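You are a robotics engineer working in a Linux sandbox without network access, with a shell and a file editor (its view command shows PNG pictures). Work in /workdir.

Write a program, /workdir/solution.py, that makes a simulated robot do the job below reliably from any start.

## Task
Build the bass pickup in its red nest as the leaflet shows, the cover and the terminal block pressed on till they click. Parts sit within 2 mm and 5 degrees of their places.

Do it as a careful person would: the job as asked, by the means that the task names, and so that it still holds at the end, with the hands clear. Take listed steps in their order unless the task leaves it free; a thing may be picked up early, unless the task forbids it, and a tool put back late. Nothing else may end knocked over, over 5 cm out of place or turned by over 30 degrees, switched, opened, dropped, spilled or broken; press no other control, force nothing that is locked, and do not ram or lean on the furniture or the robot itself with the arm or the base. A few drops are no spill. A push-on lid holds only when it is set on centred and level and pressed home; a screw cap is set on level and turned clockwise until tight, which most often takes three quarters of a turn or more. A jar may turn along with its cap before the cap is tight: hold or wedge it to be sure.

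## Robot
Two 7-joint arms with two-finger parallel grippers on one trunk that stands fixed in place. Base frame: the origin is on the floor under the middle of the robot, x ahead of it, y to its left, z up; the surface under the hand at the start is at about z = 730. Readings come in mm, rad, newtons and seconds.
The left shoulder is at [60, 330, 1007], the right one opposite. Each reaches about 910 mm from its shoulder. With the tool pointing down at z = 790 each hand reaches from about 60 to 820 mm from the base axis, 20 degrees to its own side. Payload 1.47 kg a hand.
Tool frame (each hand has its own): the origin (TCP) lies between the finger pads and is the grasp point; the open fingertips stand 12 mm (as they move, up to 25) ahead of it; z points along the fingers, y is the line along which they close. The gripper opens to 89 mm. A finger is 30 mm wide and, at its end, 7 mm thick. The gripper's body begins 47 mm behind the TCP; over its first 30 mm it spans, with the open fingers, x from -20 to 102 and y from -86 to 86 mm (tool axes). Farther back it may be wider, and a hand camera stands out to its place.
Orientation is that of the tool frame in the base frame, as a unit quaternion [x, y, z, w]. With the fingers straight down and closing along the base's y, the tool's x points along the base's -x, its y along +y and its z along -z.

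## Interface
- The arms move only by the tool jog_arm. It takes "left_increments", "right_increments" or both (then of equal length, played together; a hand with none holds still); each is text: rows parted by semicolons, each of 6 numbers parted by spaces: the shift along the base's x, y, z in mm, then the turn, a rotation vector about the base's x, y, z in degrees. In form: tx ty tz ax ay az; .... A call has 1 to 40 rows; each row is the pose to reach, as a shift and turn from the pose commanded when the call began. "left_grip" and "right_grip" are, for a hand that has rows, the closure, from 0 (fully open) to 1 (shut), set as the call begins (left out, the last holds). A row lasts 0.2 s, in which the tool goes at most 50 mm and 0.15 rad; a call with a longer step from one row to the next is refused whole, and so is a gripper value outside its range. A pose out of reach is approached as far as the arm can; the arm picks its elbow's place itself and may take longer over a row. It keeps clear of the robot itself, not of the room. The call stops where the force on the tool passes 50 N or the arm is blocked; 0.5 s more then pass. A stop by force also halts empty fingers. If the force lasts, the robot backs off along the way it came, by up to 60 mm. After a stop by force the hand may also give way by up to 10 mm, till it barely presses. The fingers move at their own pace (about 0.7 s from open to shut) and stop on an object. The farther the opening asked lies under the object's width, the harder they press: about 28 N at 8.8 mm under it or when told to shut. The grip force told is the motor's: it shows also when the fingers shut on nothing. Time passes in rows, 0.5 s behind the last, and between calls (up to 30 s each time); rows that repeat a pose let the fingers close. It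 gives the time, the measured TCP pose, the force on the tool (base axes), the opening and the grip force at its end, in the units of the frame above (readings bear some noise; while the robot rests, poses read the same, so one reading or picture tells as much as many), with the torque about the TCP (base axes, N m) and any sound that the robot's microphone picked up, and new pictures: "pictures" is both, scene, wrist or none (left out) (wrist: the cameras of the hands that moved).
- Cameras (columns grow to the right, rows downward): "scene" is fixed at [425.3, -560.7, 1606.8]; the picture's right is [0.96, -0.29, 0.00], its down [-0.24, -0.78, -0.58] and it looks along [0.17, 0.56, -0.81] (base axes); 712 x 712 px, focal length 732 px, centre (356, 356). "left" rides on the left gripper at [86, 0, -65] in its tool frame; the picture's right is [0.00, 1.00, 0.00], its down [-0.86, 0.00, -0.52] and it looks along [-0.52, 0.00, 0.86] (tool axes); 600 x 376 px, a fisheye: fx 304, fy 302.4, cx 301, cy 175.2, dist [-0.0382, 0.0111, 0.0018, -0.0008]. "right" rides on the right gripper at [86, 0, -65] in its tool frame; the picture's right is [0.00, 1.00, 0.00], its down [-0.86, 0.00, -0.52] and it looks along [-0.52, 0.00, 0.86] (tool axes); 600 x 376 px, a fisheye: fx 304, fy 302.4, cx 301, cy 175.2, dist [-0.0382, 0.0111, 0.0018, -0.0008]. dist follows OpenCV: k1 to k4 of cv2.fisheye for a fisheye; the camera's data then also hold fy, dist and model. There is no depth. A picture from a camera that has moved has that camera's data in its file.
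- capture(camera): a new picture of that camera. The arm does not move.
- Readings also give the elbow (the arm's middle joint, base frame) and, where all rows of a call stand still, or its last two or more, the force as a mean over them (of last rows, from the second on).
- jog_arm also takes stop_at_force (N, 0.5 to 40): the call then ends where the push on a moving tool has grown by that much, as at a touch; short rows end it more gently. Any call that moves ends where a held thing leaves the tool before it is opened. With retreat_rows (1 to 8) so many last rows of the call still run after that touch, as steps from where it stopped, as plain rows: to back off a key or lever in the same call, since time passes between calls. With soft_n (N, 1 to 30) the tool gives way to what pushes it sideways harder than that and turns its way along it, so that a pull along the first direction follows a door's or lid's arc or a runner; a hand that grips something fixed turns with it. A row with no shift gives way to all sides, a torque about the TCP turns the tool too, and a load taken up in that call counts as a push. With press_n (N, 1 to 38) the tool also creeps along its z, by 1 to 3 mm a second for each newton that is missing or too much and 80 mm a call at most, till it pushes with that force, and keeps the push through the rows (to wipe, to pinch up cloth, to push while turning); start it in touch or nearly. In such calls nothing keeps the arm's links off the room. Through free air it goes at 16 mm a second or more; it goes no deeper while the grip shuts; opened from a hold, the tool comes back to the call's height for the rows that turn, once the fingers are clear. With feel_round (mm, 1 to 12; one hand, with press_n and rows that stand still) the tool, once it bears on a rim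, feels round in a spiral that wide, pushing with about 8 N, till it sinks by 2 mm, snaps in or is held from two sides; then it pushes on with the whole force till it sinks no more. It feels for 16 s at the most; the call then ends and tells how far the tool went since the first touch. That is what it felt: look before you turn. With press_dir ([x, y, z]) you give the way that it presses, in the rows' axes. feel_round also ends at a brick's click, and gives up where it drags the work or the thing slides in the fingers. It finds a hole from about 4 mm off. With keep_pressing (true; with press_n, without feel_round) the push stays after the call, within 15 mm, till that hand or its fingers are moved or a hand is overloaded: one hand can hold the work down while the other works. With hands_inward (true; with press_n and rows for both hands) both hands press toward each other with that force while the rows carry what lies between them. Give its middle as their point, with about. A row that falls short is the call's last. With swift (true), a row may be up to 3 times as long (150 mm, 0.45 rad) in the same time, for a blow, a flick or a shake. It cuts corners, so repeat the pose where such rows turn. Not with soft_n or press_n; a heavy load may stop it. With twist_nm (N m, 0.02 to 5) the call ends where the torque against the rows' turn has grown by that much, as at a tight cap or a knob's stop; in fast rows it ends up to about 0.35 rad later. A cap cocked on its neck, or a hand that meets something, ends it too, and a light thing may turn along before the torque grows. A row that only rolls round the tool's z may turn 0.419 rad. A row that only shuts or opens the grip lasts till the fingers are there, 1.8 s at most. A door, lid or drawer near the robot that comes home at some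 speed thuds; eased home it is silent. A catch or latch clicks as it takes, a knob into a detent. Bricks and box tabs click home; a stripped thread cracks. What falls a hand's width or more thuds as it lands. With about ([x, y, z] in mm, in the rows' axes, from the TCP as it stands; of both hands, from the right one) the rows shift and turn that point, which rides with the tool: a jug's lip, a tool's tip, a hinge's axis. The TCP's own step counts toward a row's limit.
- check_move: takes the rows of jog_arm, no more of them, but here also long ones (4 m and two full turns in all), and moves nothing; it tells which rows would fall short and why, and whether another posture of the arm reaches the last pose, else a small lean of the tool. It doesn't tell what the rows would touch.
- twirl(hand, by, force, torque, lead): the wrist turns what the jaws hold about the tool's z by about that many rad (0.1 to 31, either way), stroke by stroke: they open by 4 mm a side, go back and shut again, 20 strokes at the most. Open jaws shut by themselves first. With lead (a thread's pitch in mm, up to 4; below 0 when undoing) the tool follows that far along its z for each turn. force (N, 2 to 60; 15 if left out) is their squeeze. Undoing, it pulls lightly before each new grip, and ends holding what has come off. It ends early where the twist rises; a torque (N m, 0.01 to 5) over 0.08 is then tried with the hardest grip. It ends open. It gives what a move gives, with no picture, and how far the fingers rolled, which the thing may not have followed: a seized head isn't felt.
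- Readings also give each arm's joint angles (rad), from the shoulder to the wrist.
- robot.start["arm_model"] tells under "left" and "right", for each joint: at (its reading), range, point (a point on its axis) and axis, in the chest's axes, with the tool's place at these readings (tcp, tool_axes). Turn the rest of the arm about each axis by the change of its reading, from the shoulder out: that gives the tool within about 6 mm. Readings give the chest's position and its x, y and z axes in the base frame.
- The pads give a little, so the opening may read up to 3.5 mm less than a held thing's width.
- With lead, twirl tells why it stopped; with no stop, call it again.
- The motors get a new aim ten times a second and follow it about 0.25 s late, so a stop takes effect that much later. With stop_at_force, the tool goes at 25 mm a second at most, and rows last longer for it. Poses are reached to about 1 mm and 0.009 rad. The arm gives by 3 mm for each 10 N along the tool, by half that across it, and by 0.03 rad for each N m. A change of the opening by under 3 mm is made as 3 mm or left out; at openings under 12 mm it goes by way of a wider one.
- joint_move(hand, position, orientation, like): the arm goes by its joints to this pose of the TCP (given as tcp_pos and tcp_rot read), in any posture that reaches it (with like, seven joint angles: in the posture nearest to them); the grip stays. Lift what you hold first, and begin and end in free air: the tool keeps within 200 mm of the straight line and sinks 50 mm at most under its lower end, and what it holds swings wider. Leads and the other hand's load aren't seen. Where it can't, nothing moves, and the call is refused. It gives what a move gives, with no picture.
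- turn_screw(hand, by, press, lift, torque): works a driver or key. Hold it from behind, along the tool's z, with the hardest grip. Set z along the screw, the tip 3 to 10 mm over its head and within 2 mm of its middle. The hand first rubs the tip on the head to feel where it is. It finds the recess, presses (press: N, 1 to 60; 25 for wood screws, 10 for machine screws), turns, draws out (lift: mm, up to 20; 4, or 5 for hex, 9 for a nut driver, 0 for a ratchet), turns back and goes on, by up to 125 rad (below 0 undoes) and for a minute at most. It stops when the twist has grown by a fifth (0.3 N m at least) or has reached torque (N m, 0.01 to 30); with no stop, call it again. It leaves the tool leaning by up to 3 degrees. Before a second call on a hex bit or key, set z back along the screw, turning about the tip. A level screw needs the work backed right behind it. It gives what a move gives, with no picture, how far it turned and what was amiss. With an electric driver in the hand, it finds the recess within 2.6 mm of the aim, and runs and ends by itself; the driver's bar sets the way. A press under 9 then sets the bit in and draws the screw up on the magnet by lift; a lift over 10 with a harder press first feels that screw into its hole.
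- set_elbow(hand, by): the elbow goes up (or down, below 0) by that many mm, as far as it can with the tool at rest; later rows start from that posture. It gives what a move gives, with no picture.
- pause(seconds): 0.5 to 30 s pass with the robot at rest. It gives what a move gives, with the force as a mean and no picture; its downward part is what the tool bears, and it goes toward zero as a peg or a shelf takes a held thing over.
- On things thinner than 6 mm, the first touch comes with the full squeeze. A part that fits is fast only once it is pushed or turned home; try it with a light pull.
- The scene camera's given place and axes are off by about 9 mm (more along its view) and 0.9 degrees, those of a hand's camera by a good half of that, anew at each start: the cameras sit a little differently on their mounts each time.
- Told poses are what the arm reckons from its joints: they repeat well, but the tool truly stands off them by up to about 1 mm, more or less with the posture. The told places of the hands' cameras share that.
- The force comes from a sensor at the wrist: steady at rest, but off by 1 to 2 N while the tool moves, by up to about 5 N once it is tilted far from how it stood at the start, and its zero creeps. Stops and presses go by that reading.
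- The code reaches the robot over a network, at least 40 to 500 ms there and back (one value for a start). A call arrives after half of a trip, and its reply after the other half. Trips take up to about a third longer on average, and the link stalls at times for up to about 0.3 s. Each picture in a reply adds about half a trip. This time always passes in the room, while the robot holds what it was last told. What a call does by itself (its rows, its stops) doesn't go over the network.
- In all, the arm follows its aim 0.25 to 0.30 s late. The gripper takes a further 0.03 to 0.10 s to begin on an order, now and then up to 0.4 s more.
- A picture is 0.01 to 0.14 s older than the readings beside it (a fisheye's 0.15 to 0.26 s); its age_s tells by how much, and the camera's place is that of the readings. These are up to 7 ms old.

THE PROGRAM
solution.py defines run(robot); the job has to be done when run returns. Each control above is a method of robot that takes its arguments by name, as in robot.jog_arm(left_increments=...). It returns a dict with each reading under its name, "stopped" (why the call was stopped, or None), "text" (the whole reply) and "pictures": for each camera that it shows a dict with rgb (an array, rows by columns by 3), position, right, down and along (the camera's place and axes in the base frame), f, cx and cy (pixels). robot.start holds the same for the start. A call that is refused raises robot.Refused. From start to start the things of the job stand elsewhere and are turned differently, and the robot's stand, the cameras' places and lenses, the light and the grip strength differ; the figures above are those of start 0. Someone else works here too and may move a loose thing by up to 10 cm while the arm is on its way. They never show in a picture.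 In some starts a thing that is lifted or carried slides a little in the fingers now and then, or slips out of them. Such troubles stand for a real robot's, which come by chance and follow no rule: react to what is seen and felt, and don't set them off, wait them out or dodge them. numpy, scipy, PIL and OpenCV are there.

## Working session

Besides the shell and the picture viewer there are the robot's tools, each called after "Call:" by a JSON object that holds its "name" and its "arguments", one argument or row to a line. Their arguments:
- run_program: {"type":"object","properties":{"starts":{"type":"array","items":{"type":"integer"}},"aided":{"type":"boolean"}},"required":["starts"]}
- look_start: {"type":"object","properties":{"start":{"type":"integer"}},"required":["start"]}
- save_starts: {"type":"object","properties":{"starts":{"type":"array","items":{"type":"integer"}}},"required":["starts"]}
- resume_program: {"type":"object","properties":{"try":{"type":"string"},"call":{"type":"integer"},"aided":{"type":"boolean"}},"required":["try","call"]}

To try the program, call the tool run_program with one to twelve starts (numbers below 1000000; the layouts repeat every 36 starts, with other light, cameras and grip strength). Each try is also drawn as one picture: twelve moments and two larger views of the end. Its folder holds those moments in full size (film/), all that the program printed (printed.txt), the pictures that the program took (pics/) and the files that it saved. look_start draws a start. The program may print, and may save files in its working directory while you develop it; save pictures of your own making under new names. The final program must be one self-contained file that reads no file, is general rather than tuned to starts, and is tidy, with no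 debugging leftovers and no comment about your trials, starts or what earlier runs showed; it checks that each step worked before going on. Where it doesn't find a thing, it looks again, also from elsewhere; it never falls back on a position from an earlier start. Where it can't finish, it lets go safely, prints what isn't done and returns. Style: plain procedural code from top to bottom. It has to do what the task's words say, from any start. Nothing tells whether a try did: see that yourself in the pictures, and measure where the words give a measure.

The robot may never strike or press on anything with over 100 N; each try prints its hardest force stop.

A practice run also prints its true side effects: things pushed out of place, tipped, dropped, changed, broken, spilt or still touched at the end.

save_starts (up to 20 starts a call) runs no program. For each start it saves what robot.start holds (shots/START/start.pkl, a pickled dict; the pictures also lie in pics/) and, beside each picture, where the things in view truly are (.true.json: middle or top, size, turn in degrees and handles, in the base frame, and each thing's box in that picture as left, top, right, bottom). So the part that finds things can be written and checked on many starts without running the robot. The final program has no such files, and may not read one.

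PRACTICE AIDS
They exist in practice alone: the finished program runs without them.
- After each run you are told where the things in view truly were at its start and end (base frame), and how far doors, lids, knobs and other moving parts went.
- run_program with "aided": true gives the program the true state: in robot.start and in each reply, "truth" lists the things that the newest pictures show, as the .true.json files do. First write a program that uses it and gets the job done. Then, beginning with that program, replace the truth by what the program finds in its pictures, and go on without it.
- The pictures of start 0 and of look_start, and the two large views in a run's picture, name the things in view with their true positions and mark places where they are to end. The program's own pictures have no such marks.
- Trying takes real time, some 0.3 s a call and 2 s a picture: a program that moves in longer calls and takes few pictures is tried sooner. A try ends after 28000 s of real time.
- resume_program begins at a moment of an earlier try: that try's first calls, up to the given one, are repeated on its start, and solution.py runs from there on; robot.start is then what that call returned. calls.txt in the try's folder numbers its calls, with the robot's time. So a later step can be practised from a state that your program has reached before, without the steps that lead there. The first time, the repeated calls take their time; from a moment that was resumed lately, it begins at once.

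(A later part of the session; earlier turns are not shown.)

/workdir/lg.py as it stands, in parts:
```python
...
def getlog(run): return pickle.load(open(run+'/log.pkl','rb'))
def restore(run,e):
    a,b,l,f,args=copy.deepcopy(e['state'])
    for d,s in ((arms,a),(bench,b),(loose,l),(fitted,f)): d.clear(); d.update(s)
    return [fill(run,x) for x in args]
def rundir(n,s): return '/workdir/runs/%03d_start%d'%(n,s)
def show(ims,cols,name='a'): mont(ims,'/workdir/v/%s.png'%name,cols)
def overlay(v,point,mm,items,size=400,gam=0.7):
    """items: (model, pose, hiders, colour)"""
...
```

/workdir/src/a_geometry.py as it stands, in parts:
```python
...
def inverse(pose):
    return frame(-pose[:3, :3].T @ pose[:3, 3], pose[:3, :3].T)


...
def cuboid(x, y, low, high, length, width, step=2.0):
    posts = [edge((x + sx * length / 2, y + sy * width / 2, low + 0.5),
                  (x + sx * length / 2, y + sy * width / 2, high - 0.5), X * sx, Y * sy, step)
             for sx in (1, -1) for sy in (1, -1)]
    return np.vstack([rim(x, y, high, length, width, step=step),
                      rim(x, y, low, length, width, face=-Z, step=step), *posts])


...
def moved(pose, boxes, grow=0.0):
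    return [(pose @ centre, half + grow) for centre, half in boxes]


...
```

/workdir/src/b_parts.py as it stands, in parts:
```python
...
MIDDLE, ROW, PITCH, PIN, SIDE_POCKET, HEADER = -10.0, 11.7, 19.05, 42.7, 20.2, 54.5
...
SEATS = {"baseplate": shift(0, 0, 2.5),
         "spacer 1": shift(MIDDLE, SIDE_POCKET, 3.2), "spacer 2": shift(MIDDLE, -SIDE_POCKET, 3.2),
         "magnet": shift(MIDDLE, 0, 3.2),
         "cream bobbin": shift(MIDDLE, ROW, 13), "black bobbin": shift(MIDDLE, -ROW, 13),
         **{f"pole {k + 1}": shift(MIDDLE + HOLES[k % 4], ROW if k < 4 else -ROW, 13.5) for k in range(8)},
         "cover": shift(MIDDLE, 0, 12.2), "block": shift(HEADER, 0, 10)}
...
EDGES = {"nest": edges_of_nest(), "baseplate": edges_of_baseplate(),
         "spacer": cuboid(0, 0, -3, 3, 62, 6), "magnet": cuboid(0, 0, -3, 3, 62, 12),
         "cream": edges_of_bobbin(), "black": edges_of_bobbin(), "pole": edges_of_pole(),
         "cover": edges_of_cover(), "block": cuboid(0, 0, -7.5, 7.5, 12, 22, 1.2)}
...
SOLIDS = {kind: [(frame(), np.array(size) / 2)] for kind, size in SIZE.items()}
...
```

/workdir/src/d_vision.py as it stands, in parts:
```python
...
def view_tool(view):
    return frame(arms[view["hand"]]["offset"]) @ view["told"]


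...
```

Call:
{"name": "run_program", "arguments": {
  "starts": [152,153,154,155,156,157,159,160,161,162],
  "aided": true
}}

```text
start 152: the program ran to its end; ended at 156 s after 49 calls; force stops 0; side effects: none; picture: runs/016_start152/film.png
truly, at the start (base frame, mm): pickup baseplate middle [441.0, 163.0, 747.0], turned -32.0 degrees; bar magnet middle [628.0, 265.0, 751.0], turned -90.0 degrees; maple spacer middle [618.0, 365.0, 751.0], turned -90.0 degrees; maple spacer middle [658.0, 365.0, 751.0], turned -90.0 degrees; black coil bobbin middle [519.0, 295.0, 746.0], turned 166.0 degrees; cream coil bobbin middle [774.0, 310.0, 746.0], turned -90.0 degrees; pole piece middle [679.0, -50.0, 751.0], turned 51.0 degrees; pole piece middle [530.0, 55.0, 751.0], turned 107.0 degrees; pole piece middle [720.0, -212.0, 751.0], turned 149.0 degrees; pole piece middle [464.0, -185.0, 735.0], turned -92.0 degrees; pole piece middle [622.0, -187.0, 751.0], turned -46.0 degrees; pole piece middle [761.0, 55.0, 751.0], turned -151.0 degrees; pole piece middle [731.0, 86.0, 751.0], turned 104.0 degrees; pole piece middle [753.0, -87.0, 751.0], turned 80.0 degrees; pickup cover middle [660.0, -297.0, 750.0], turned 161.0 degrees; terminal block middle [517.0, -112.0, 746.0], turned -23.0 degrees
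truly, at the end (base frame, mm): pickup baseplate middle [594.0, 86.0, 764.0], turned -89.0 degrees; bar magnet middle [628.0, 265.0, 751.0], turned -90.0 degrees; maple spacer middle [618.0, 365.0, 751.0], turned -90.0 degrees; maple spacer middle [658.0, 365.0, 751.0], turned -90.0 degrees; black coil bobbin middle [519.0, 295.0, 746.0], turned 166.0 degrees; cream coil bobbin middle [774.0, 310.0, 746.0], turned -90.0 degrees; pole piece middle [679.0, -50.0, 751.0], turned 51.0 degrees; pole piece middle [530.0, 55.0, 751.0], turned 107.0 degrees; pole piece middle [720.0, -212.0, 751.0], turned 149.0 degrees; pole piece middle [464.0, -185.0, 735.0], turned -92.0 degrees; pole piece middle [622.0, -187.0, 751.0], turned -46.0 degrees; pole piece middle [761.0, 55.0, 751.0], turned -151.0 degrees; pole piece middle [731.0, 86.0, 751.0], turned 104.0 degrees; pole piece middle [753.0, -87.0, 751.0], turned 80.0 degrees; pickup cover middle [660.0, -297.0, 750.0], turned 161.0 degrees; terminal block middle [517.0, -112.0, 746.0], turned -23.0 degrees
Not done: baseplate, spacer 1, spacer 2, magnet, cream bobbin, black bobbin, pole 1, pole 2, pole 3, pole 4, pole 5, pole 6, pole 7, pole 8, cover, block

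start 153: the program ran to its end; ended at 643 s after 286 calls; force stops 0; side effects: none; picture: runs/016_start153/film.png
truly, at the start (base frame, mm): pickup baseplate middle [504.0, 167.0, 748.0], turned 13.0 degrees; bar magnet middle [677.0, 115.0, 751.0], turned -90.0 degrees; maple spacer middle [667.0, 215.0, 751.0], turned -90.0 degrees; maple spacer middle [707.0, 215.0, 751.0], turned -90.0 degrees; black coil bobbin middle [752.0, 86.0, 746.0], turned -175.0 degrees; cream coil bobbin middle [894.0, 194.0, 746.0], turned 37.0 degrees; pole piece middle [531.0, -28.0, 751.0], turned 168.0 degrees; pole piece middle [589.0, -5.0, 751.0], turned -47.0 degrees; pole piece middle [624.0, -109.0, 751.0], turned -24.0 degrees; pole piece middle [600.0, -213.0, 751.0], turned -128.0 degrees; pole piece middle [668.0, -193.0, 751.0], turned -53.0 degrees; pole piece middle [708.0, -187.0, 751.0], turned 50.0 degrees; pole piece middle [547.0, -130.0, 751.0], turned -158.0 degrees; pole piece middle [507.0, -219.0, 741.0], turned 5.0 degrees; pickup cover middle [719.0, -474.0, 750.0], turned 154.0 degrees; terminal block middle [604.0, -75.0, 746.0], turned -36.0 degrees
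truly, at the end (base frame, mm): pickup baseplate middle [703.0, -76.0, 772.0], turned -90.0 degrees; black coil bobbin middle [691.0, -66.0, 778.0], turned 90.0 degrees; cream coil bobbin middle [714.0, -66.0, 778.0], turned 90.0 degrees; pole piece middle [691.0, -94.0, 779.0], turned -163.0 degrees; pole piece middle [714.0, -57.0, 778.0], turned 43.0 degrees; pole piece middle [714.0, -76.0, 778.0], turned -145.0 degrees; pole piece middle [714.0, -38.0, 778.0], turned -150.0 degrees; pole piece middle [714.0, -95.0, 778.0], turned 71.0 degrees; pole piece middle [691.0, -56.0, 778.0], turned -107.0 degrees; pole piece middle [692.0, -76.0, 778.0], turned 9.0 degrees; pickup cover middle [703.0, -66.0, 777.0], turned -90.0 degrees; terminal block middle [702.0, -130.0, 775.0], turned -89.0 degrees
The pickup is built.

start 154: the program ran to its end; ended at 1160 s after 393 calls; force stops 1, the hardest at 50 N; side effects: none; picture: runs/016_start154/film.png
truly, at the start (base frame, mm): pickup baseplate middle [510.0, 1.0, 750.0], turned -97.0 degrees; bar magnet middle [627.0, 165.0, 751.0], turned -90.0 degrees; maple spacer middle [617.0, 265.0, 751.0], turned -90.0 degrees; maple spacer middle [657.0, 265.0, 751.0], turned -90.0 degrees; black coil bobbin middle [764.0, 98.0, 746.0], turned -97.0 degrees; cream coil bobbin middle [779.0, 258.0, 746.0], turned -120.0 degrees; pole piece middle [719.0, -171.0, 751.0], turned -121.0 degrees; pole piece middle [666.0, -410.0, 751.0], turned -109.0 degrees; pole piece middle [726.0, 20.0, 751.0], turned -145.0 degrees; pole piece middle [743.0, -283.0, 751.0], turned 142.0 degrees; pole piece middle [583.0, 114.0, 751.0], turned -102.0 degrees; pole piece middle [660.0, -383.0, 751.0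], turned 31.0 degrees; pole piece middle [623.0, -361.0, 751.0], turned -70.0 degrees; pole piece middle [562.0, -377.0, 751.0], turned 88.0 degrees; pickup cover middle [494.0, -217.0, 750.0], turned 16.0 degrees; terminal block middle [665.0, -190.0, 746.0], turned -178.0 degrees
truly, at the end (base frame, mm): pickup baseplate middle [653.0, -25.0, 772.0], turned -90.0 degrees; maple spacer middle [673.0, -16.0, 768.0], turned -90.0 degrees; black coil bobbin middle [642.0, -16.0, 778.0], turned -90.0 degrees; cream coil bobbin middle [665.0, -15.0, 778.0], turned 90.0 degrees; pole piece middle [664.0, -6.0, 778.0], turned -62.0 degrees; pole piece middle [664.0, 13.0, 778.0], turned 109.0 degrees; pickup cover middle [653.0, -15.0, 777.0], turned 90.0 degrees; terminal block middle [530.0, -100.0, 747.0], turned -85.0 degrees
Not done: block

start 155: the program ran to its end; ended at 355 s after 117 calls; force stops 0; side effects: none; picture: runs/016_start155/film.png
truly, at the start (base frame, mm): pickup baseplate middle [559.0, 284.0, 755.0], turned -78.0 degrees; bar magnet middle [627.0, 165.0, 751.0], turned -90.0 degrees; maple spacer middle [617.0, 265.0, 751.0], turned -90.0 degrees; maple spacer middle [657.0, 265.0, 751.0], turned -90.0 degrees; black coil bobbin middle [445.0, 82.0, 742.0], turned 172.0 degrees; cream coil bobbin middle [812.0, 275.0, 746.0], turned -64.0 degrees; pole piece middle [442.0, -147.0, 741.0], turned -176.0 degrees; pole piece middle [759.0, -373.0, 751.0], turned -57.0 degrees; pole piece middle [464.0, -141.0, 741.0], turned -175.0 degrees; pole piece middle [588.0, -110.0, 751.0], turned -134.0 degrees; pole piece middle [563.0, -12.0, 751.0], turned -47.0 degrees; pole piece middle [690.0, -427.0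, 751.0], turned -46.0 degrees; pole piece middle [741.0, -150.0, 751.0], turned 68.0 degrees; pole piece middle [608.0, -263.0, 751.0], turned -149.0 degrees; pickup cover middle [507.0, -297.0, 750.0], turned -166.0 degrees; terminal block middle [610.0, -395.0, 746.0], turned 79.0 degrees
truly, at the end (base frame, mm): pickup baseplate middle [652.0, -26.0, 772.0], turned -90.0 degrees; maple spacer middle [632.0, -19.0, 770.0], turned -91.0 degrees; black coil bobbin middle [641.0, -16.0, 779.0], turned 90.0 degrees; cream coil bobbin middle [664.0, -17.0, 778.0], turned -89.0 degrees; pole piece middle [442.0, -147.0, 741.0], turned -176.0 degrees; pole piece middle [759.0, -373.0, 751.0], turned -57.0 degrees; pole piece middle [464.0, -141.0, 741.0], turned -175.0 degrees; pole piece middle [588.0, -110.0, 751.0], turned -134.0 degrees; pole piece middle [563.0, -12.0, 751.0], turned -47.0 degrees; pole piece middle [690.0, -427.0, 751.0], turned -46.0 degrees; pole piece middle [741.0, -150.0, 751.0], turned 68.0 degrees; pole piece middle [608.0, -263.0, 751.0], turned -149.0 degrees; pickup cover middle [507.0, -297.0, 750.0], turned -166.0 degrees; terminal block middle [610.0, -395.0, 746.0], turned 79.0 degrees
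Not done: black bobbin, pole 1, pole 2, pole 3, pole 4, pole 5, pole 6, pole 7, pole 8, cover, block

start 156: the program ran to its end; ended at 787 s after 287 calls; force stops 0; side effects: none; picture: runs/016_start156/film.png
truly, at the start (base frame, mm): pickup baseplate middle [538.0, 104.0, 758.0], turned 20.0 degrees; bar magnet middle [627.0, 115.0, 751.0], turned -90.0 degrees; maple spacer middle [617.0, 215.0, 751.0], turned -90.0 degrees; maple spacer middle [657.0, 215.0, 751.0], turned -90.0 degrees; black coil bobbin middle [706.0, 257.0, 746.0], turned 63.0 degrees; cream coil bobbin middle [812.0, 219.0, 746.0], turned 87.0 degrees; pole piece middle [535.0, -159.0, 751.0], turned -43.0 degrees; pole piece middle [460.0, -337.0, 741.0], turned 179.0 degrees; pole piece middle [664.0, -373.0, 751.0], turned -54.0 degrees; pole piece middle [663.0, -244.0, 751.0], turned 59.0 degrees; pole piece middle [654.0, -198.0, 751.0], turned -18.0 degrees; pole piece middle [472.0, -153.0, 741.0], turned -136.0 degrees; pole piece middle [741.0, -2.0, 751.0], turned 10.0 degrees; pole piece middle [754.0, -386.0, 751.0], turned -84.0 degrees; pickup cover middle [566.0, -396.0, 750.0], turned -2.0 degrees; terminal block middle [730.0, 50.0, 746.0], turned 35.0 degrees
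truly, at the end (base frame, mm): pickup baseplate middle [652.0, -76.0, 772.0], turned -90.0 degrees; pole piece middle [664.0, -38.0, 778.0], turned -103.0 degrees; pole piece middle [641.0, -95.0, 779.0], turned -155.0 degrees; pole piece middle [640.0, -57.0, 778.0], turned 14.0 degrees; pole piece middle [641.0, -38.0, 778.0], turned -3.0 degrees; pole piece middle [664.0, -57.0, 778.0], turned 74.0 degrees; pole piece middle [641.0, -76.0, 778.0], turned -137.0 degrees; pole piece middle [664.0, -76.0, 778.0], turned 18.0 degrees; pole piece middle [664.0, -95.0, 778.0], turned -44.0 degrees; pickup cover middle [652.0, -66.0, 777.0], turned 90.0 degrees; terminal block middle [653.0, -130.0, 775.0], turned -90.0 degrees
The pickup is built.

start 157: the program ran to its end; ended at 730 s after 309 calls; force stops 0; side effects: none; picture: runs/016_start157/film.png
truly, at the start (base frame, mm): pickup baseplate middle [617.0, 194.0, 750.0], turned -89.0 degrees; bar magnet middle [677.0, 65.0, 751.0], turned -90.0 degrees; maple spacer middle [667.0, 165.0, 751.0], turned -90.0 degrees; maple spacer middle [707.0, 165.0, 751.0], turned -90.0 degrees; black coil bobbin middle [811.0, 209.0, 746.0], turned 142.0 degrees; cream coil bobbin middle [823.0, 110.0, 746.0], turned -90.0 degrees; pole piece middle [546.0, -269.0, 751.0], turned -108.0 degrees; pole piece middle [771.0, -390.0, 751.0], turned -14.0 degrees; pole piece middle [705.0, -270.0, 751.0], turned -92.0 degrees; pole piece middle [635.0, -198.0, 751.0], turned 111.0 degrees; pole piece middle [620.0, -25.0, 751.0], turned 30.0 degrees; pole piece middle [703.0, -355.0, 751.0], turned -34.0 degrees; pole piece middle [650.0, -277.0, 751.0], turned 23.0 degrees; pole piece middle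 [778.0, -295.0, 751.0], turned -140.0 degrees; pickup cover middle [525.0, -98.0, 749.0], turned -153.0 degrees; terminal block middle [781.0, -462.0, 746.0], turned 76.0 degrees
truly, at the end (base frame, mm): pickup baseplate middle [703.0, -126.0, 772.0], turned -90.0 degrees; pole piece middle [691.0, -107.0, 778.0], turned 61.0 degrees; pole piece middle [691.0, -126.0, 779.0], turned -60.0 degrees; pole piece middle [691.0, -88.0, 778.0], turned -92.0 degrees; pole piece middle [715.0, -107.0, 778.0], turned 165.0 degrees; pole piece middle [715.0, -126.0, 778.0], turned 56.0 degrees; pole piece middle [691.0, -145.0, 779.0], turned -15.0 degrees; pole piece middle [715.0, -88.0, 778.0], turned -50.0 degrees; pole piece middle [714.0, -145.0, 778.0], turned 109.0 degrees; pickup cover middle [703.0, -116.0, 777.0], turned 91.0 degrees; terminal block middle [703.0, -180.0, 775.0], turned -90.0 degrees
The pickup is built.

start 159: the program ran to its end; ended at 634 s after 277 calls; force stops 0; side effects: none; picture: runs/016_start159/film.png
truly, at the start (base frame, mm): pickup baseplate middle [596.0, 386.0, 755.0], turned 118.0 degrees; bar magnet middle [678.0, 265.0, 751.0], turned -90.0 degrees; maple spacer middle [668.0, 365.0, 751.0], turned -90.0 degrees; maple spacer middle [708.0, 365.0, 751.0], turned -90.0 degrees; black coil bobbin middle [519.0, 224.0, 744.0], turned 77.0 degrees; cream coil bobbin middle [845.0, 390.0, 746.0], turned -6.0 degrees; pole piece middle [591.0, 13.0, 751.0], turned -60.0 degrees; pole piece middle [743.0, -286.0, 751.0], turned -150.0 degrees; pole piece middle [512.0, -87.0, 741.0], turned 159.0 degrees; pole piece middle [599.0, -99.0, 751.0], turned 32.0 degrees; pole piece middle [698.0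, -78.0, 751.0], turned 115.0 degrees; pole piece middle [608.0, 56.0, 751.0], turned -112.0 degrees; pole piece middle [552.0, -16.0, 751.0], turned -52.0 degrees; pole piece middle [763.0, -77.0, 751.0], turned -136.0 degrees; pickup cover middle [606.0, -201.0, 750.0], turned 93.0 degrees; terminal block middle [798.0, -44.0, 746.0], turned 142.0 degrees
truly, at the end (base frame, mm): pickup baseplate middle [702.0, 73.0, 772.0], turned -90.0 degrees; pole piece middle [714.0, 92.0, 778.0], turned 1.0 degrees; pole piece middle [714.0, 73.0, 778.0], turned 150.0 degrees; pole piece middle [691.0, 54.0, 779.0], turned -165.0 degrees; pole piece middle [714.0, 111.0, 778.0], turned -44.0 degrees; pole piece middle [691.0, 73.0, 778.0], turned -169.0 degrees; pole piece middle [714.0, 54.0, 778.0], turned -76.0 degrees; pole piece middle [691.0, 92.0, 778.0], turned 104.0 degrees; pole piece middle [691.0, 111.0, 778.0], turned -109.0 degrees; pickup cover middle [702.0, 83.0, 777.0], turned 90.0 degrees; terminal block middle [702.0, 19.0, 775.0], turned 90.0 degrees
The pickup is built.

start 160: the program ran to its end; ended at 1222 s after 421 calls; force stops 0; side effects: none; picture: runs/016_start160/film.png
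truly, at the start (base frame, mm): pickup baseplate middle [514.0, -89.0, 748.0], turned 46.0 degrees; bar magnet middle [678.0, 65.0, 751.0], turned -90.0 degrees; maple spacer middle [668.0, 165.0, 751.0], turned -90.0 degrees; maple spacer middle [708.0, 165.0, 751.0], turned -90.0 degrees; black coil bobbin middle [576.0, 75.0, 746.0], turned -146.0 degrees; cream coil bobbin middle [824.0, 110.0, 746.0], turned -90.0 degrees; pole piece middle [603.0, -170.0, 751.0], turned 32.0 degrees; pole piece middle [503.0, -350.0, 741.0], turned 24.0 degrees; pole piece middle [684.0, -467.0, 751.0], turned -26.0 degrees; pole piece middle [537.0, -357.0, 751.0], turned 44.0 degrees; pole piece middle [638.0, -341.0, 751.0], turned 174.0 degrees; pole piece middle [770.0, -241.0, 751.0], turned -157.0 degrees; pole piece middle [715.0, -428.0, 751.0], turned 41.0 degrees; pole piece middle [623.0, -124.0, 751.0], turned -2.0 degrees; pickup cover middle [505.0, -234.0, 747.0], turned 41.0 degrees; terminal block middle [596.0, -353.0, 746.0], turned 46.0 degrees
truly, at the end (base frame, mm): pickup baseplate middle [704.0, -125.0, 772.0], turned -89.0 degrees; bar magnet middle [704.0, -115.0, 768.0], turned -89.0 degrees; maple spacer middle [724.0, -115.0, 768.0], turned 90.0 degrees; maple spacer middle [684.0, -115.0, 768.0], turned -89.0 degrees; black coil bobbin middle [693.0, -115.0, 778.0], turned -89.0 degrees; cream coil bobbin middle [715.0, -115.0, 778.0], turned -89.0 degrees; pole piece middle [715.0, -105.0, 778.0], turned 92.0 degrees; pole piece middle [693.0, -143.0, 779.0], turned 17.0 degrees; pole piece middle [692.0, -86.0, 778.0], turned -26.0 degrees; pole piece middle [693.0, -124.0, 779.0], turned -152.0 degrees; pole piece middle [715.0, -87.0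, 778.0], turned 107.0 degrees; pole piece middle [715.0, -124.0, 778.0], turned 78.0 degrees; pole piece middle [693.0, -105.0, 778.0], turned -150.0 degrees; pole piece middle [715.0, -143.0, 778.0], turned -4.0 degrees; pickup cover middle [704.0, -115.0, 777.0], turned 91.0 degrees; terminal block middle [571.0, -1.0, 747.0], turned -177.0 degrees
Not done: block

start 161: the program ran to its end; ended at 716 s after 292 calls; force stops 0; side effects: none; picture: runs/016_start161/film.png
truly, at the start (base frame, mm): pickup baseplate middle [493.0, -12.0, 746.0], turned -113.0 degrees; bar magnet middle [677.0, 265.0, 751.0], turned -90.0 degrees; maple spacer middle [667.0, 365.0, 751.0], turned -90.0 degrees; maple spacer middle [707.0, 365.0, 751.0], turned -90.0 degrees; black coil bobbin middle [800.0, 203.0, 746.0], turned -113.0 degrees; cream coil bobbin middle [909.0, 336.0, 746.0], turned -154.0 degrees; pole piece middle [623.0, -63.0, 751.0], turned 116.0 degrees; pole piece middle [652.0, -177.0, 751.0], turned -161.0 degrees; pole piece middle [716.0, -286.0, 751.0], turned -28.0 degrees; pole piece middle [724.0, -207.0, 751.0], turned -52.0 degrees; pole piece middle [617.0, -18.0, 751.0], turned -4.0 degrees; pole piece middle [753.0, -259.0, 751.0], turned -96.0 degrees; pole piece middle [608.0, 59.0, 751.0], turned 129.0 degrees; pole piece middle [584.0, -257.0, 751.0], turned 66.0 degrees; pickup cover middle [579.0, 145.0, 750.0], turned -130.0 degrees; terminal block middle [788.0, 34.0, 746.0], turned -111.0 degrees
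truly, at the end (base frame, mm): pickup baseplate middle [702.0, 73.0, 772.0], turned -90.0 degrees; pole piece middle [714.0, 74.0, 778.0], turned 163.0 degrees; pole piece middle [691.0, 93.0, 778.0], turned -144.0 degrees; pole piece middle [691.0, 112.0, 778.0], turned -8.0 degrees; pole piece middle [691.0, 55.0, 779.0], turned -32.0 degrees; pole piece middle [714.0, 112.0, 778.0], turned -75.0 degrees; pole piece middle [691.0, 74.0, 778.0], turned -106.0 degrees; pole piece middle [714.0, 55.0, 778.0], turned 166.0 degrees; pole piece middle [714.0, 93.0, 778.0], turned -64.0 degrees; pickup cover middle [702.0, 83.0, 777.0], turned -90.0 degrees; terminal block middle [702.0, 19.0, 775.0], turned 90.0 degrees
The pickup is built.

start 162: the program ran to its end; ended at 315 s after 121 calls; force stops 0; side effects: none; picture: runs/016_start162/film.png
truly, at the start (base frame, mm): pickup baseplate middle [508.0, -61.0, 748.0], turned 62.0 degrees; bar magnet middle [677.0, 215.0, 751.0], turned -90.0 degrees; maple spacer middle [667.0, 315.0, 751.0], turned -90.0 degrees; maple spacer middle [707.0, 315.0, 751.0], turned -90.0 degrees; black coil bobbin middle [806.0, 106.0, 746.0], turned 77.0 degrees; cream coil bobbin middle [839.0, 346.0, 746.0], turned 118.0 degrees; pole piece middle [611.0, 3.0, 751.0], turned -78.0 degrees; pole piece middle [696.0, -91.0, 751.0], turned 126.0 degrees; pole piece middle [749.0, -340.0, 751.0], turned 178.0 degrees; pole piece middle [604.0, -112.0, 751.0], turned -179.0 degrees; pole piece middle [703.0, -327.0, 751.0], turned -79.0 degrees; pole piece middle [769.0, -139.0, 751.0], turned -73.0 degrees; pole piece middle [516.0, -242.0, 735.0], turned -87.0 degrees; pole piece middle [723.0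, -221.0, 751.0], turned -77.0 degrees; pickup cover middle [619.0, -235.0, 750.0], turned 94.0 degrees; terminal block middle [746.0, -103.0, 746.0], turned 34.0 degrees
truly, at the end (base frame, mm): pickup baseplate middle [703.0, 23.0, 772.0], turned -90.0 degrees; bar magnet middle [703.0, 33.0, 768.0], turned -90.0 degrees; maple spacer middle [723.0, 33.0, 768.0], turned 90.0 degrees; maple spacer middle [683.0, 33.0, 768.0], turned -90.0 degrees; black coil bobbin middle [806.0, 106.0, 746.0], turned 77.0 degrees; cream coil bobbin middle [715.0, 34.0, 778.0], turned 90.0 degrees; pole piece middle [611.0, 3.0, 751.0], turned -78.0 degrees; pole piece middle [696.0, -91.0, 751.0], turned 126.0 degrees; pole piece middle [749.0, -340.0, 751.0], turned 178.0 degrees; pole piece middle [604.0, -112.0, 751.0], turned -179.0 degrees; pole piece middle [703.0, -327.0, 751.0], turned -79.0 degrees; pole piece middle [769.0, -139.0, 751.0], turned -73.0 degrees; pole piece middle [516.0, -242.0, 735.0], turned -87.0 degrees; pole piece middle [723.0, -221.0, 751.0], turned -77.0 degrees; pickup cover middle [619.0, -235.0, 750.0], turned 94.0 degrees; terminal block middle [746.0, -103.0, 746.0], turned 34.0 degrees
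Not done: black bobbin, pole 1, pole 2, pole 3, pole 4, pole 5, pole 6, pole 7, pole 8, cover, block
```

```bash
cd /workdir; python3 summ.py runs/016_start152 runs/016_start162 runs/016_start155 | cut -c1-900; tail -32 runs/016_start152/log.txt | cut -c1-170
```

```text
== runs/016_start152
151 baseplate False :  MAP x v-0.2 T(l t4 c0.3) !the held thing left the tool! insert baseplate lost search_near baseplate True [598.55  85.9 noplan x noplan x noplan x noplan x noplan x noplan x noplan MAP x noplan x noplan x noplan x noplan x noplan x noplan
156.0 c48 cpu 28 elbow (621.2, 43) nest [653.23  72.85 761.35]
== runs/016_start162
101 baseplate :  MAP x v-0.1 T(l t-3 c1.7) h.46 h.45 vT1.6 feel[0.3,-1.5,0.2]? in(0.1,-1.8,0.1/0.0) fit(0.3,0.1,-0.0;0.1,0.3).45
130 spacer 1 :  x v-0.6 T(l t14 c3.9) h.77 h.70 v0.8 feel[0.9,0.7,-0.2] in(1.2,0.8,-0.6/0.0) fit(-0.2,-0.2,0.1;0.0,-0.1).59
170 spacer 2 :  x v-0.1 T(l t-0 c0.3) h.64 h.65 vT1.9 feel[-0.9,0.2,-1.4]? in(-0.7,0.1,-1.1/0.0) fit(-0.1,-0.3,-0.8;0.0,0.6).57
199 magnet :  x v0.1 T(l t-0 c1.3) h.58 h.63 vT2.0 feel[0.4,1.5,-1.8] in(0.5,1.0,-1.2/0.0) fit(-0.2,-0.0,-0.8;-0.0,0.4).54
246 cream :  x v0.1 T(l t26 c13.7 stage) h.91(-1.6,-0.1,0.5) vT3.4 set_down cream True x v-0.3 T(l t8 c1.5) h.88 h.89 vT1.6 in(0.2,-0.0,0.1/0.0) fit(0.3,-0.0,0.2;-0.1,-0.6).94
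311 black False :  noplan x noplan x noplan x noplan x noplan x noplan x noplan MAP x noplan x noplan x noplan x noplan x noplan x noplan
315.3 c120 cpu 23 elbow (587.0, 120) nest [702.61  23.06 761.87]
== runs/016_start155
110 baseplate :  MAP x v-0.1 T(l t4 c0.3) h.49 h.52 h.48 v0.7 feel[-0.5,-0.2,0.5]? in(-0.3,0.2,-0.5/0.0) fit(0.1,-0.2,0.2;0.2,-0.6).51
143 spacer 1 :  x v0.5 T(l t-0 c1.0) h.55 h.60 vT2.3 feel[0.6,0.2,-2.2] in(0.9,0.1,-1.6/0.0) fit(-0.1,0.3,-0.6;-0.0,0.3).59
188 spacer 2 :  x v-0.0 T(l t-0 c0.3) h.68(1.6,0.1,-0.1) h.67 v0.2 feel[1.4,1.0,0.1]? in(1.4,0.5,-2.1/0.0) fit(-0.0,0.1,-3.1;0.0,0.2).68
225 magnet :  x v-0.1 T(l t-0 c0.3) h.65 h.64 v-0.1 feel[0.9,1.2,-0.1] in(1.0,1.9,-1.4/0.0) fit(-0.4,0.3,-0.6;-0.0,0.3).53
255 cream :  x v0.1 T(l t20 c4.7) h.92 h.92 vT1.8 in(-0.1,-0.2,0.3/0.0) fit(-0.3,-0.0,-0.1;-0.0,-0.8).95
347 black False :  x v-0.1 T(l t8 c1.5) h.43 h.48 vT4.0 in(-0.4,-0.6,7.4/4.9) fit(0.3,-0.1,1.8;-0.0,-2.8).55 fit(-0.5,-0.1,1.9;0.7,-1.8).59 check black bobbin NOT SEATED noplan x noplan x noplan x noplan x noplan x noplan x noplan MAP
354.6 c116 cpu 27 elbow (578.0, 112) nest [653.32 -26.97 761.9 ]
  89.2 c26 plan baseplate NONE at [599.71  85.25 756.44  26.8  -26.99 -85.49]
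  91.6 c27 examine baseplate #27 [599.74  85.2  756.57] d[ 0.03 -0.04  0.13] lean 35
  91.6 c27 plan baseplate NONE at [599.74  85.2  756.57  26.74 -27.13 -85.47]
  91.6 c27 plan baseplate NONE at [599.74  85.2  756.57  26.74 -27.13 -85.47]
  93.7 c28 examine baseplate #28 [599.53  85.26 756.7 ] d[-0.21  0.06  0.13] lean 34
  93.7 c28 plan baseplate NONE at [599.53  85.26 756.7   26.61 -27.11 -85.44]
  93.7 c28 plan baseplate NONE at [599.53  85.26 756.7   26.61 -27.11 -85.44]
  95.9 c29 examine baseplate #29 [599.27  85.46 756.79] d[-0.26  0.2   0.09] lean 34
  95.9 c29 plan baseplate NONE at [599.27  85.46 756.79  26.81 -26.89 -85.48]
  95.9 c29 plan baseplate NONE at [599.27  85.46 756.79  26.81 -26.89 -85.48]
  98.2 c30 examine baseplate #30 [599.39  85.3  756.23] d[ 0.12 -0.16 -0.56] lean 34
  98.2 c30 plan baseplate NONE at [599.39  85.3  756.23  26.59 -26.86 -85.49]
 128.9 c41 map_parts baseplate:[600  86 755] block:[ 519 -113  746]L cream:[774 310 745] cover:[ 659 -297  749] magnet:[628 265 751] spacer:[618 365 752],[658 365 751] bl
 139.5 c42 examine baseplate #42 [599.48  85.95 757.17] d[-0.53 -0.21  2.23] lean 35
 139.5 c42 plan baseplate NONE at [599.48  85.95 757.17  26.95 -27.2  -85.58]
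 139.5 c42 plan baseplate NONE at [599.48  85.95 757.17  26.95 -27.2  -85.58]
 142.6 c43 examine baseplate #43 [598.86  85.98 756.83] d[-0.62  0.03 -0.34] lean 34
 142.6 c43 plan baseplate NONE at [598.86  85.98 756.83  26.59 -26.88 -85.9 ]
 142.6 c43 plan baseplate NONE at [598.86  85.98 756.83  26.59 -26.88 -85.9 ]
 144.9 c44 examine baseplate #44 [598.8   85.98 756.89] d[-0.06  0.    0.06] lean 34
 144.9 c44 plan baseplate NONE at [598.8   85.98 756.89  26.45 -26.87 -85.87]
 144.9 c44 plan baseplate NONE at [598.8   85.98 756.89  26.45 -26.87 -85.87]
 147.0 c45 examine baseplate #45 [598.83  85.93 756.51] d[ 0.03 -0.05 -0.38] lean 34
 147.0 c45 plan baseplate NONE at [598.83  85.93 756.51  26.33 -26.8  -85.9 ]
 147.0 c45 plan baseplate NONE at [598.83  85.93 756.51  26.33 -26.8  -85.9 ]
 149.3 c46 examine baseplate #46 [598.85  85.89 756.43] d[ 0.03 -0.04 -0.07] lean 34
 149.3 c46 plan baseplate NONE at [598.85  85.89 756.43  26.2  -26.77 -85.88]
 149.3 c46 plan baseplate NONE at [598.85  85.89 756.43  26.2  -26.77 -85.88]
 151.6 c47 examine baseplate #47 [599.    85.94 756.86] d[0.14 0.05 0.42] lean 34
 151.6 c47 plan baseplate NONE at [599.    85.94 756.86  26.41 -26.74 -85.86]
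 151.6 c47 install baseplate False ==========
 156.0 c48 cpu 28 elbow (621.2, 43) nest [653.23  72.85 761.35]
```

```bash
cd /workdir && for s in 153 156 157 159 161 154 160; do python3 summ.py runs/016_start$s | grep -E "==|cover|block|cpu" | cut -c1-1100; done
```

```text
== runs/016_start153
584 cover :  x v0.5 T(r t0 c0.2) h.65 h.65 vT17.0 feel[-0.9,-0.8,-13.3] in(-0.0,-1.0,0.6/0.0) vT3.0 HEARD-snap !the held thing left the tool! press_home cover True fit(-0.0,0.5,0.1;-0.2,0.5).69
639 block :  x x v0.0 T(r t-22 c11.3 stage) h.84 vT3.1 set_down block True x v-0.4 T(r t0 c0.4) h.85(2.7,-0.4,-0.1) h.61 vT7.6 feel[-0.3,-1.6,-7.3] HEARD-snap in(-0.0,-1.7,-1.3/0.0) fit(-0.1,0.2,-0.8;-0.4,2.9).81
643.2 c285 cpu 24 elbow (590.9, 15) nest [703.48 -76.82 761.43]
== runs/016_start156
637 cover :  x v0.3 T(r t1 c0.1) h.63 h.65 vT2.6 in(0.3,0.2,1.1/0.0) vT3.1 HEARD-snap !the held thing left the tool! press_home cover True fit(-0.2,0.5,0.2;-0.2,0.4).66
781 block :  x x v-0.4 T(r t14 c5.5 stage) h.61 vT2.8 set_down block True x x v-0.1 T(l t-22 c10.4 stage) h.60 vT4.0 set_down block True x v-0.4 T(r t0 c0.4) h.60 h.62(-1.5,1.0,4.9) h.63 vT10.0 feel[-1.7,-8.7,-7.3] feel[-2.1,-15.3,-5.0] NOTIN(-3.5,-23.7,-3.9/0.0) h.57 h.84 vT9.0 feel[-1.0,1.7,-7.1] HEARD-snap in(-0.4,1.9,0.4/0.0) fit(-0.2,-0.1,-1.0;-0.1,3.8).80
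786.0 c286 cpu 25 elbow (591.1, 16) nest [652.41 -76.91 761.78]
== runs/016_start157
627 cover :  x v-0.1 T(r t-9 c0.2) h.62 h.64 h.65 vT2.4 in(0.1,-0.4,0.9/0.0) vT2.9 HEARD-snap !the held thing left the tool! press_home cover True fit(-0.1,0.3,0.3;-0.4,0.8).67
726 block :  x x v-0.8 T(r t7 c4.8 stage) h.56 vT3.9 set_down block True x x v-0.2 T(l t-22 c11.2 stage) h.73 vT3.2 set_down block True x v-0.3 T(r t0 c0.4) h.61(0.2,-0.2,4.5) h.86 vT7.6 feel[-0.8,0.0,-6.3] HEARD-snap in(-0.6,0.4,-0.1/0.0) fit(-0.2,-0.2,-0.5;0.0,2.6).58
729.9 c308 cpu 25 elbow (557.9, 6) nest [ 702.29 -126.9   761.47]
== runs/016_start159
514 cover :  x v-0.3 T(l t15 c3.3) h.56 h.52 vT2.9 in(0.2,-0.1,1.4/0.0) vT3.5 HEARD-snap press_home cover True fit(0.2,0.1,-0.3;0.1,-0.8).70
629 block :  x x vT2.8 T(l t48 c20.6 stage FAIL) x x v-0.1 T(l t26 c12.2 stage) h.65 vT2.6 set_down block True x x v-0.2 T(l t-22 c11.1 stage) h.72(0.8,-3.7,0.1) v0.2 set_down block True x v0.2 T(l t7 c1.3) h.73(1.5,-0.3,-0.3) h.81 vT6.4 feel[-0.1,0.2,-6.5] HEARD-snap in(-0.4,0.5,-1.6/0.0) fit(-0.5,-0.3,-1.8;-0.2,-0.4).83
633.5 c276 cpu 24 elbow (590.0, 124) nest [703.04  72.98 761.79]
== runs/016_start161
607 cover :  x v-0.0 T(l t1 c0.1) h.50(0.4,-3.1,-0.4) h.51 vT2.7 in(0.2,-0.3,1.2/0.0) vT2.8 HEARD-snap !the held thing left the tool! press_home cover True fit(-0.0,-0.2,0.2;-0.4,-0.7).67
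711 block :  x x v0.6 T(l t20 c7.3 stage) h.61(3.7,-0.1,-0.0) v0.4 set_down block True x x v0.2 T(r t-22 c11.1 stage) h.76(0.3,-3.7,0.4) vT0.6 set_down block True x v-0.2 T(l t7 c1.3) h.53(0.2,-0.1,-5.1) h.66 vT7.7 feel[-1.5,-0.7,-6.5] HEARD-snap in(-0.7,-0.6,-0.0/0.0) fit(-0.5,-0.2,-0.9;-0.1,-0.4).89
715.3 c291 cpu 26 elbow (602.0, 136) nest [701.79  73.82 761.45]
== runs/016_start154
629 cover :  x v-0.5 T(r t1 c0.1) h.60(-1.6,0.2,0.3) h.61 vT2.4 in(0.4,0.6,0.9/0.0) vT3.1 HEARD-snap !the held thing left the tool! press_home cover True fit(-1.6,0.6,0.4;-0.2,0.5).68
1155 block False :  x x v0.1 T(r t7 c4.5 stage) h.62 vT3.6 set_down block True x x v-0.3 T(r t-22 c11.0 stage) h.62 vT2.9 set_down block True x v-0.3 T(r t0 c0.2) h.64 h.55 vT7.8 feel[-3.5,-6.6,-7.1] feel[-1.6,-3.3,0.2] NOTIN(-4.7,-10.2,-0.6/0.0) h.63 h.56 vT8.6 feel[-4.7,-8.3,-7.1] feel[-3.0,-8.1,-2.0]? NOTIN(-6.4,-17.2,-3.2/0.0) h.71 vT2.0 set_down block True insert block back x v0.2 T(r t0 c0.2) h.69(1.4,0.9,-5.1) h.82 vT9.8 feel[-3.0,-8.2,-7.2] feel[-5.9,-13.5,-5.7]? NOTIN(-9.0,-22.0,-4.5/0.0) h.65 h.83 vT11.0 feel[-3.6,-8.6,-7.0] feel[-2.3,-13.4,-4.4]? NOTIN(-4.8,-22.4,-4.5/0.0) h.84 vT2.5 set_down block True insert block back x v-0.3 T(r t0 c0.2) h.63 h.66(-1.6,0.6,5.0) vT9.9 feel[-2.3,-5.1,-7.3] feel[2.6,-15.5,-3.9]? NOTIN(0.4,-20.4,-2.7/0.0) h.65 h.75 vT8.7 feel[-9.8,0.1,0.0]? feel[1.3,-6.2,-3.9]? NOTIN(-8.1,-6.3,3.0/0.0) h.73 vT2.9 set_down block True insert block back x v-0.0 T(r t0 c0.2) h.64 h.51(1.2,0.2,-4.7) vT9.2 feel[-2.2,-6.0,-7.1] feel[0.2,-13.1,-4.0]? NOTIN(-1.3,-19.1,-3.7/0.0) h.67(-2.2,-1.2,0.3) h.86 vT10.0 feel[-4.1,-9.5,-7.0] feel[-3.9,-14.3,-5.7] NOTIN(-5.8,-2
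1159.1 c392 cpu 30 elbow (558.0, 7) nest [652.83 -27.68 762.19]
== runs/016_start160
620 cover :  x v0.3 T(r t6 c0.1) h.64 h.64 vT2.6 in(0.2,0.2,1.1/0.0) vT2.6 HEARD-snap press_home cover True fit(-1.4,0.6,0.1;-0.1,0.4).65
1217 block False :  x x v-0.1 T(r t48 c20.5 stage) h.81 vT4.8 set_down block True x v-0.2 T(r t-0 c0.2) h.75 h.62 vT8.0 feel[-2.0,-1.7,-0.7] feel[-2.2,-0.6,0.1] NOTIN(-3.0,-2.5,5.7/0.0) h.74 h.60 vT8.0 feel[-1.0,-9.4,-7.1] feel[-1.1,-14.0,-4.1]? NOTIN(-0.2,-23.4,-5.3/0.0) h.76 vT3.1 set_down block True insert block back x v-0.2 T(r t-0 c0.2) h.83 h.64 vT8.5 feel[-4.2,-9.6,-7.2] feel[-2.9,-6.3,-2.0]? NOTIN(-6.0,-16.6,-2.5/0.0) h.79 h.60 vT10.6 feel[-7.4,-1.1,-0.1]? feel[-6.4,-7.2,-3.8]? NOTIN(-12.8,-9.5,2.1/0.0) h.75 vT3.4 set_down block True insert block back x v-0.6 T(r t-0 c0.2) h.78 h.59 vT8.6 feel[-4.2,-8.9,-7.0] feel[2.6,-5.5,-2.1]? NOTIN(-0.3,-14.6,-2.1/0.0) h.70 h.75 vT8.1 feel[-2.4,-8.4,-7.0] feel[0.3,-5.7,-2.1]? NOTIN(0.3,-14.2,-2.5/0.0) h.73 vT3.5 set_down block True insert block back x v-0.3 T(r t-0 c0.2) h.76 h.55 vT10.6 feel[-3.1,-9.2,-7.1] feel[4.6,-17.8,-5.4] NOTIN(3.4,-27.4,-6.4/0.0) h.88 h.65 vT10.9 feel[-3.9,-7.0,-7.0] feel[-3.7,-11.5,-2.2]? NOTIN(-5.1,-19.8,-3.2/0.0) h.69 vT3.2 set_down block True insert block back x v0.6 T(r t-0 c0.2) h.70 h.62(0.7,-0.1,-4.5) h.58
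1221.0 c420 cpu 30 elbow (559.1, 6) nest [ 702.71 -127.97  761.61]
```

```bash
cd /workdir && grep -n -A28 "take block.*seat True" runs/016_start154/log.txt | head -34 | cut -c1-200; grep -h -A9 "take block.*seat True" runs/016_start15{3,7,9}/log.txt | grep -E "sight|first" | cut -c1-200
```

```text
224: 701.5 c270 take block right tilt 0 cost 0.2 drop 0.0 open 32 seat True w 22.0 
225- 704.2 c271 sight_held block #271 [ 0.75 -0.   -0.3   0.01  0.26 -0.16] 0.64
226- 704.2 c271 sight_seat    d[ 0.48 -0.19 -0.41 -0.06  0.33  0.04] err [ 0.55  0.21 17.04  0.07 -0.13 -0.1 ]
227- 706.4 c272 sight_held block #272 [ 0.42 -0.   -0.44 -0.    0.28  0.03] 0.55
228- 706.4 c272 sight_seat    d[ 0.44 -0.15 -0.11 -0.12  0.2   0.03] err [ 0.48 -0.58  9.61  0.13  0.28 -0.08]
229- 709.9 c274 lower touch left [ 0.29 -0.56  7.84] F [0.5 0.1 0.6]
230- 722.2 c275    ! it sank and bears again, or is held from two sides {'l went since the first touch': [-3.5, -6.6, -7.1]} F [1.  0.  2.2] w 22.0
231- 729.4 c276    ! it sank and bears again, or is held from two sides {'l went since the first touch': [-1.6, -3.3, 0.2]} F [0.6 1.  1.4] w 22.0
232- 729.4 c276 feel_in block False [ -4.71 -10.16  -0.56] drop 0.0
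233- 731.5 c277 sight_held block #277 [ 0.63 -0.   -0.18  0.01  0.28 -0.16] 0.63
234- 731.5 c277 sight_seat    d[ 0.62 -0.89 -0.72  0.55  0.51 -0.1 ] err [10.05 -2.72 13.01  1.51  1.58  0.3 ]
235- 733.9 c278 sight_held block #278 [ 0.2   0.   -0.23 -0.    0.36  0.07] 0.56
236- 733.9 c278 sight_seat    d[ 0.21 -0.08 -0.32 -0.02  0.27  0.14] err [ 1.19 -0.5   9.2   0.56  0.28 -0.27]
237- 737.3 c280 lower touch left [ 0.37 -1.33  8.59] F [ 0.6 -0.4 -0.8]
238- 745.9 c281    ! it sank and bears again, or is held from two sides {'l went since the first touch': [-4.7, -8.3, -7.1]} F [ 0.4 -0.6  2.2] w 22.0
239- 763.4 c282    !  {'l went since the first touch': [-3.0, -8.1, -2.0]} F [-3.1 -0.1  7.6] w 22.0
240- 763.4 c282 feel_in block False [ -6.43 -17.23  -3.21] drop 0.0
241- 768.4 c284 sight_held block #284 [ 0.13  0.   -0.13 -0.01  0.38  0.23] 0.71
242- 772.7 c286 lower touch left [ 0.1  -0.02  1.98] F [0.3 0.1 0.1]
243- 778.1 c289 set_down block True
244- 778.1 c289 insert block back
245- 780.2 c290 examine block #290 [ 529.8  -108.47  747.36] d[-0.01  2.14 -0.16] lean 0
246- 786.2 c293 lower free left [0.24 0.23 0.25] F [ 0.7  0.3 -0.2]
247: 789.6 c295 take block right tilt 0 cost 0.2 drop 0.0 open 32 seat True w 22.0 
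248- 792.4 c296 sight_held block #296 [ 1.42 -0.    0.87  0.01 -5.09 -0.37] 0.69
249- 792.4 c296 sight_seat    d[-0.06 -0.71 -0.67  0.35  0.36  0.01] err [ 1.45 -0.73 18.35  0.5  -4.8  -0.49]
250- 794.7 c297 sight_held block #297 [-0.47  0.   -0.16 -0.01  0.05 -0.14] 0.82
251- 794.7 c297 sight_seat    d[-0.03 -0.51 -0.35  0.08  0.23 -0.05] err [-0.23 -0.06  9.63 -0.21 -0.06 -0.11]
252- 797.9 c299 lower touch left [-0.08 -0.37  9.84] F [0.5 0.3 0. ]
253- 810.6 c300    ! it sank and bears again, or is held from two sides {'l went since the first touch': [-3.0, -8.2, -7.2]} F [0.5 0.  0.9] w 22.0
254- 828.1 c301    !  {'l went since the first touch': [-5.9, -13.5, -5.7]} F [-3.9 -0.9  9.1] w 22.0
255- 828.1 c301 feel_in block False [ -8.98 -21.97  -4.46] drop 0.0
256- 830.3 c302 sight_held block #302 [-0.85 -0.   -0.22  0.01  0.05  0.26] 0.65
257- 830.3 c302 sight_seat    d[-0.54  0.25 -0.44  0.27  0.39  0.45] err [-23.42  10.32   8.08   0.64  -0.67  -1.87]
 625.1 c277 sight_held block #277 [ 2.68 -0.   -0.37  0.01 -0.13 -0.22] 0.85
 625.1 c277 sight_seat    d[ 0.37 -0.6   0.31 -0.22  0.08 -0.09] err [ 2.55  0.11 15.95  0.35 -0.11 -0.21]
 626.7 c278 sight_held block #278 [ 0.19 -0.   -0.24  0.01  0.12 -0.14] 0.61
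 626.7 c278 sight_seat    d[ 0.44 -0.97 -0.66 -0.45  0.02 -0.11] err [ 0.28  0.4  11.17  0.06  0.2  -0.37]
 634.8 c281    ! it sank and bears again, or is held from two sides {'l went since the first touch': [-0.3, -1.6, -7.3], 'heard': 'snap'} F [ 0.9 -0.6  3. ] w 22.0
 639.6 c284 sight_seat    d[ 0.32 -0.8  -0.16  0.48  0.23 -0.23]
 639.6 c284 sight_fitted block #284 [-0.11  0.18 -0.77 -0.4   2.86  0.37] 0.81
 713.1 c300 sight_held block #300 [ 0.21 -0.   -0.2   0.01  4.52 -0.06] 0.61
 713.1 c300 sight_seat    d[ 0.42  0.34 -0.36 -0.05  0.26 -0.11] err [-0.41 -0.43 17.51 -0.18  4.03  0.09]
 714.9 c301 sight_held block #301 [ 0.3  -0.   -0.25  0.01 -0.18 -0.14] 0.86
 714.9 c301 sight_seat    d[ 0.43  0.6  -0.25  0.06  0.27  0.04] err [ 0.77 -0.26  9.83 -0.21 -0.26 -0.08]
 721.5 c304    ! it sank and bears again, or is held from two sides {'l went since the first touch': [-0.8, 0.0, -6.3], 'heard': 'snap'} F [-0.9 -0.1  1.1] w 22.1
 726.4 c307 sight_seat    d[ 0.22  0.21 -0.42 -0.03  0.24 -0.14]
 726.4 c307 sight_fitted block #307 [-0.18 -0.19 -0.45  0.01  2.58  0.04] 0.58
 617.0 c268 sight_held block #268 [ 1.54  0.   -0.26 -0.01 -0.32  0.42] 0.73
 617.0 c268 sight_seat    d[-0.19 -0.35  0.02 -0.01 -0.08  0.05] err [ 1.16 -0.16 16.78  0.09 -0.3   0.56]
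 618.6 c269 sight_held block #269 [ 0.38  0.   -0.45 -0.02 -0.31  0.46] 0.81
 618.6 c269 sight_seat    d[-0.49 -0.19  0.27 -0.04 -0.01 -0.04] err [-0.22  0.3   9.02 -0.22  0.08  0.59]
 624.9 c272    ! it sank and bears again, or is held from two sides {'l went since the first touch': [-0.1, 0.2, -6.5], 'heard': 'snap'} F [ 1.1 -0.5  0.5] w 21.8
 629.3 c275 sight_seat    d[-0.54  0.1  -0.49  0.16 -0.4   0.05]
 629.3 c275 sight_fitted block #275 [-0.53 -0.29 -1.77 -0.24 -0.41 -0.3 ] 0.83
```

```bash
cd /workdir && cat > t16.py <<'EOF'
exec(open('/workdir/lg.py').read())
ims=[]
for s in (154,160,153,159):
    run=rundir(16,s); L=getlog(run)
    E=[i for i,e in enumerate(L) if e['fn']=='sight_seat' and e['state'][4][1]=='block'][:2]
    for i in E:
        h=L[i-1]; v,k,held=restore(run,h); P=view_tool(v)@h['result'][0]; seat=L[i]['result']
        plate=seat@inverse(SEATS['block'])
        ims.append(overlay(v,(P[:3,3]+seat[:3,3])/2,30,[(EDGES['block'],P,[],(0,255,255)),(cuboid(HEADER,0,2.5,9.5,5,15,1.2),plate,moved(P,SOLIDS['block']),(255,0,255))],380))
show(ims,4)
EOF
python3 t16.py
```

```text
(no output)
```

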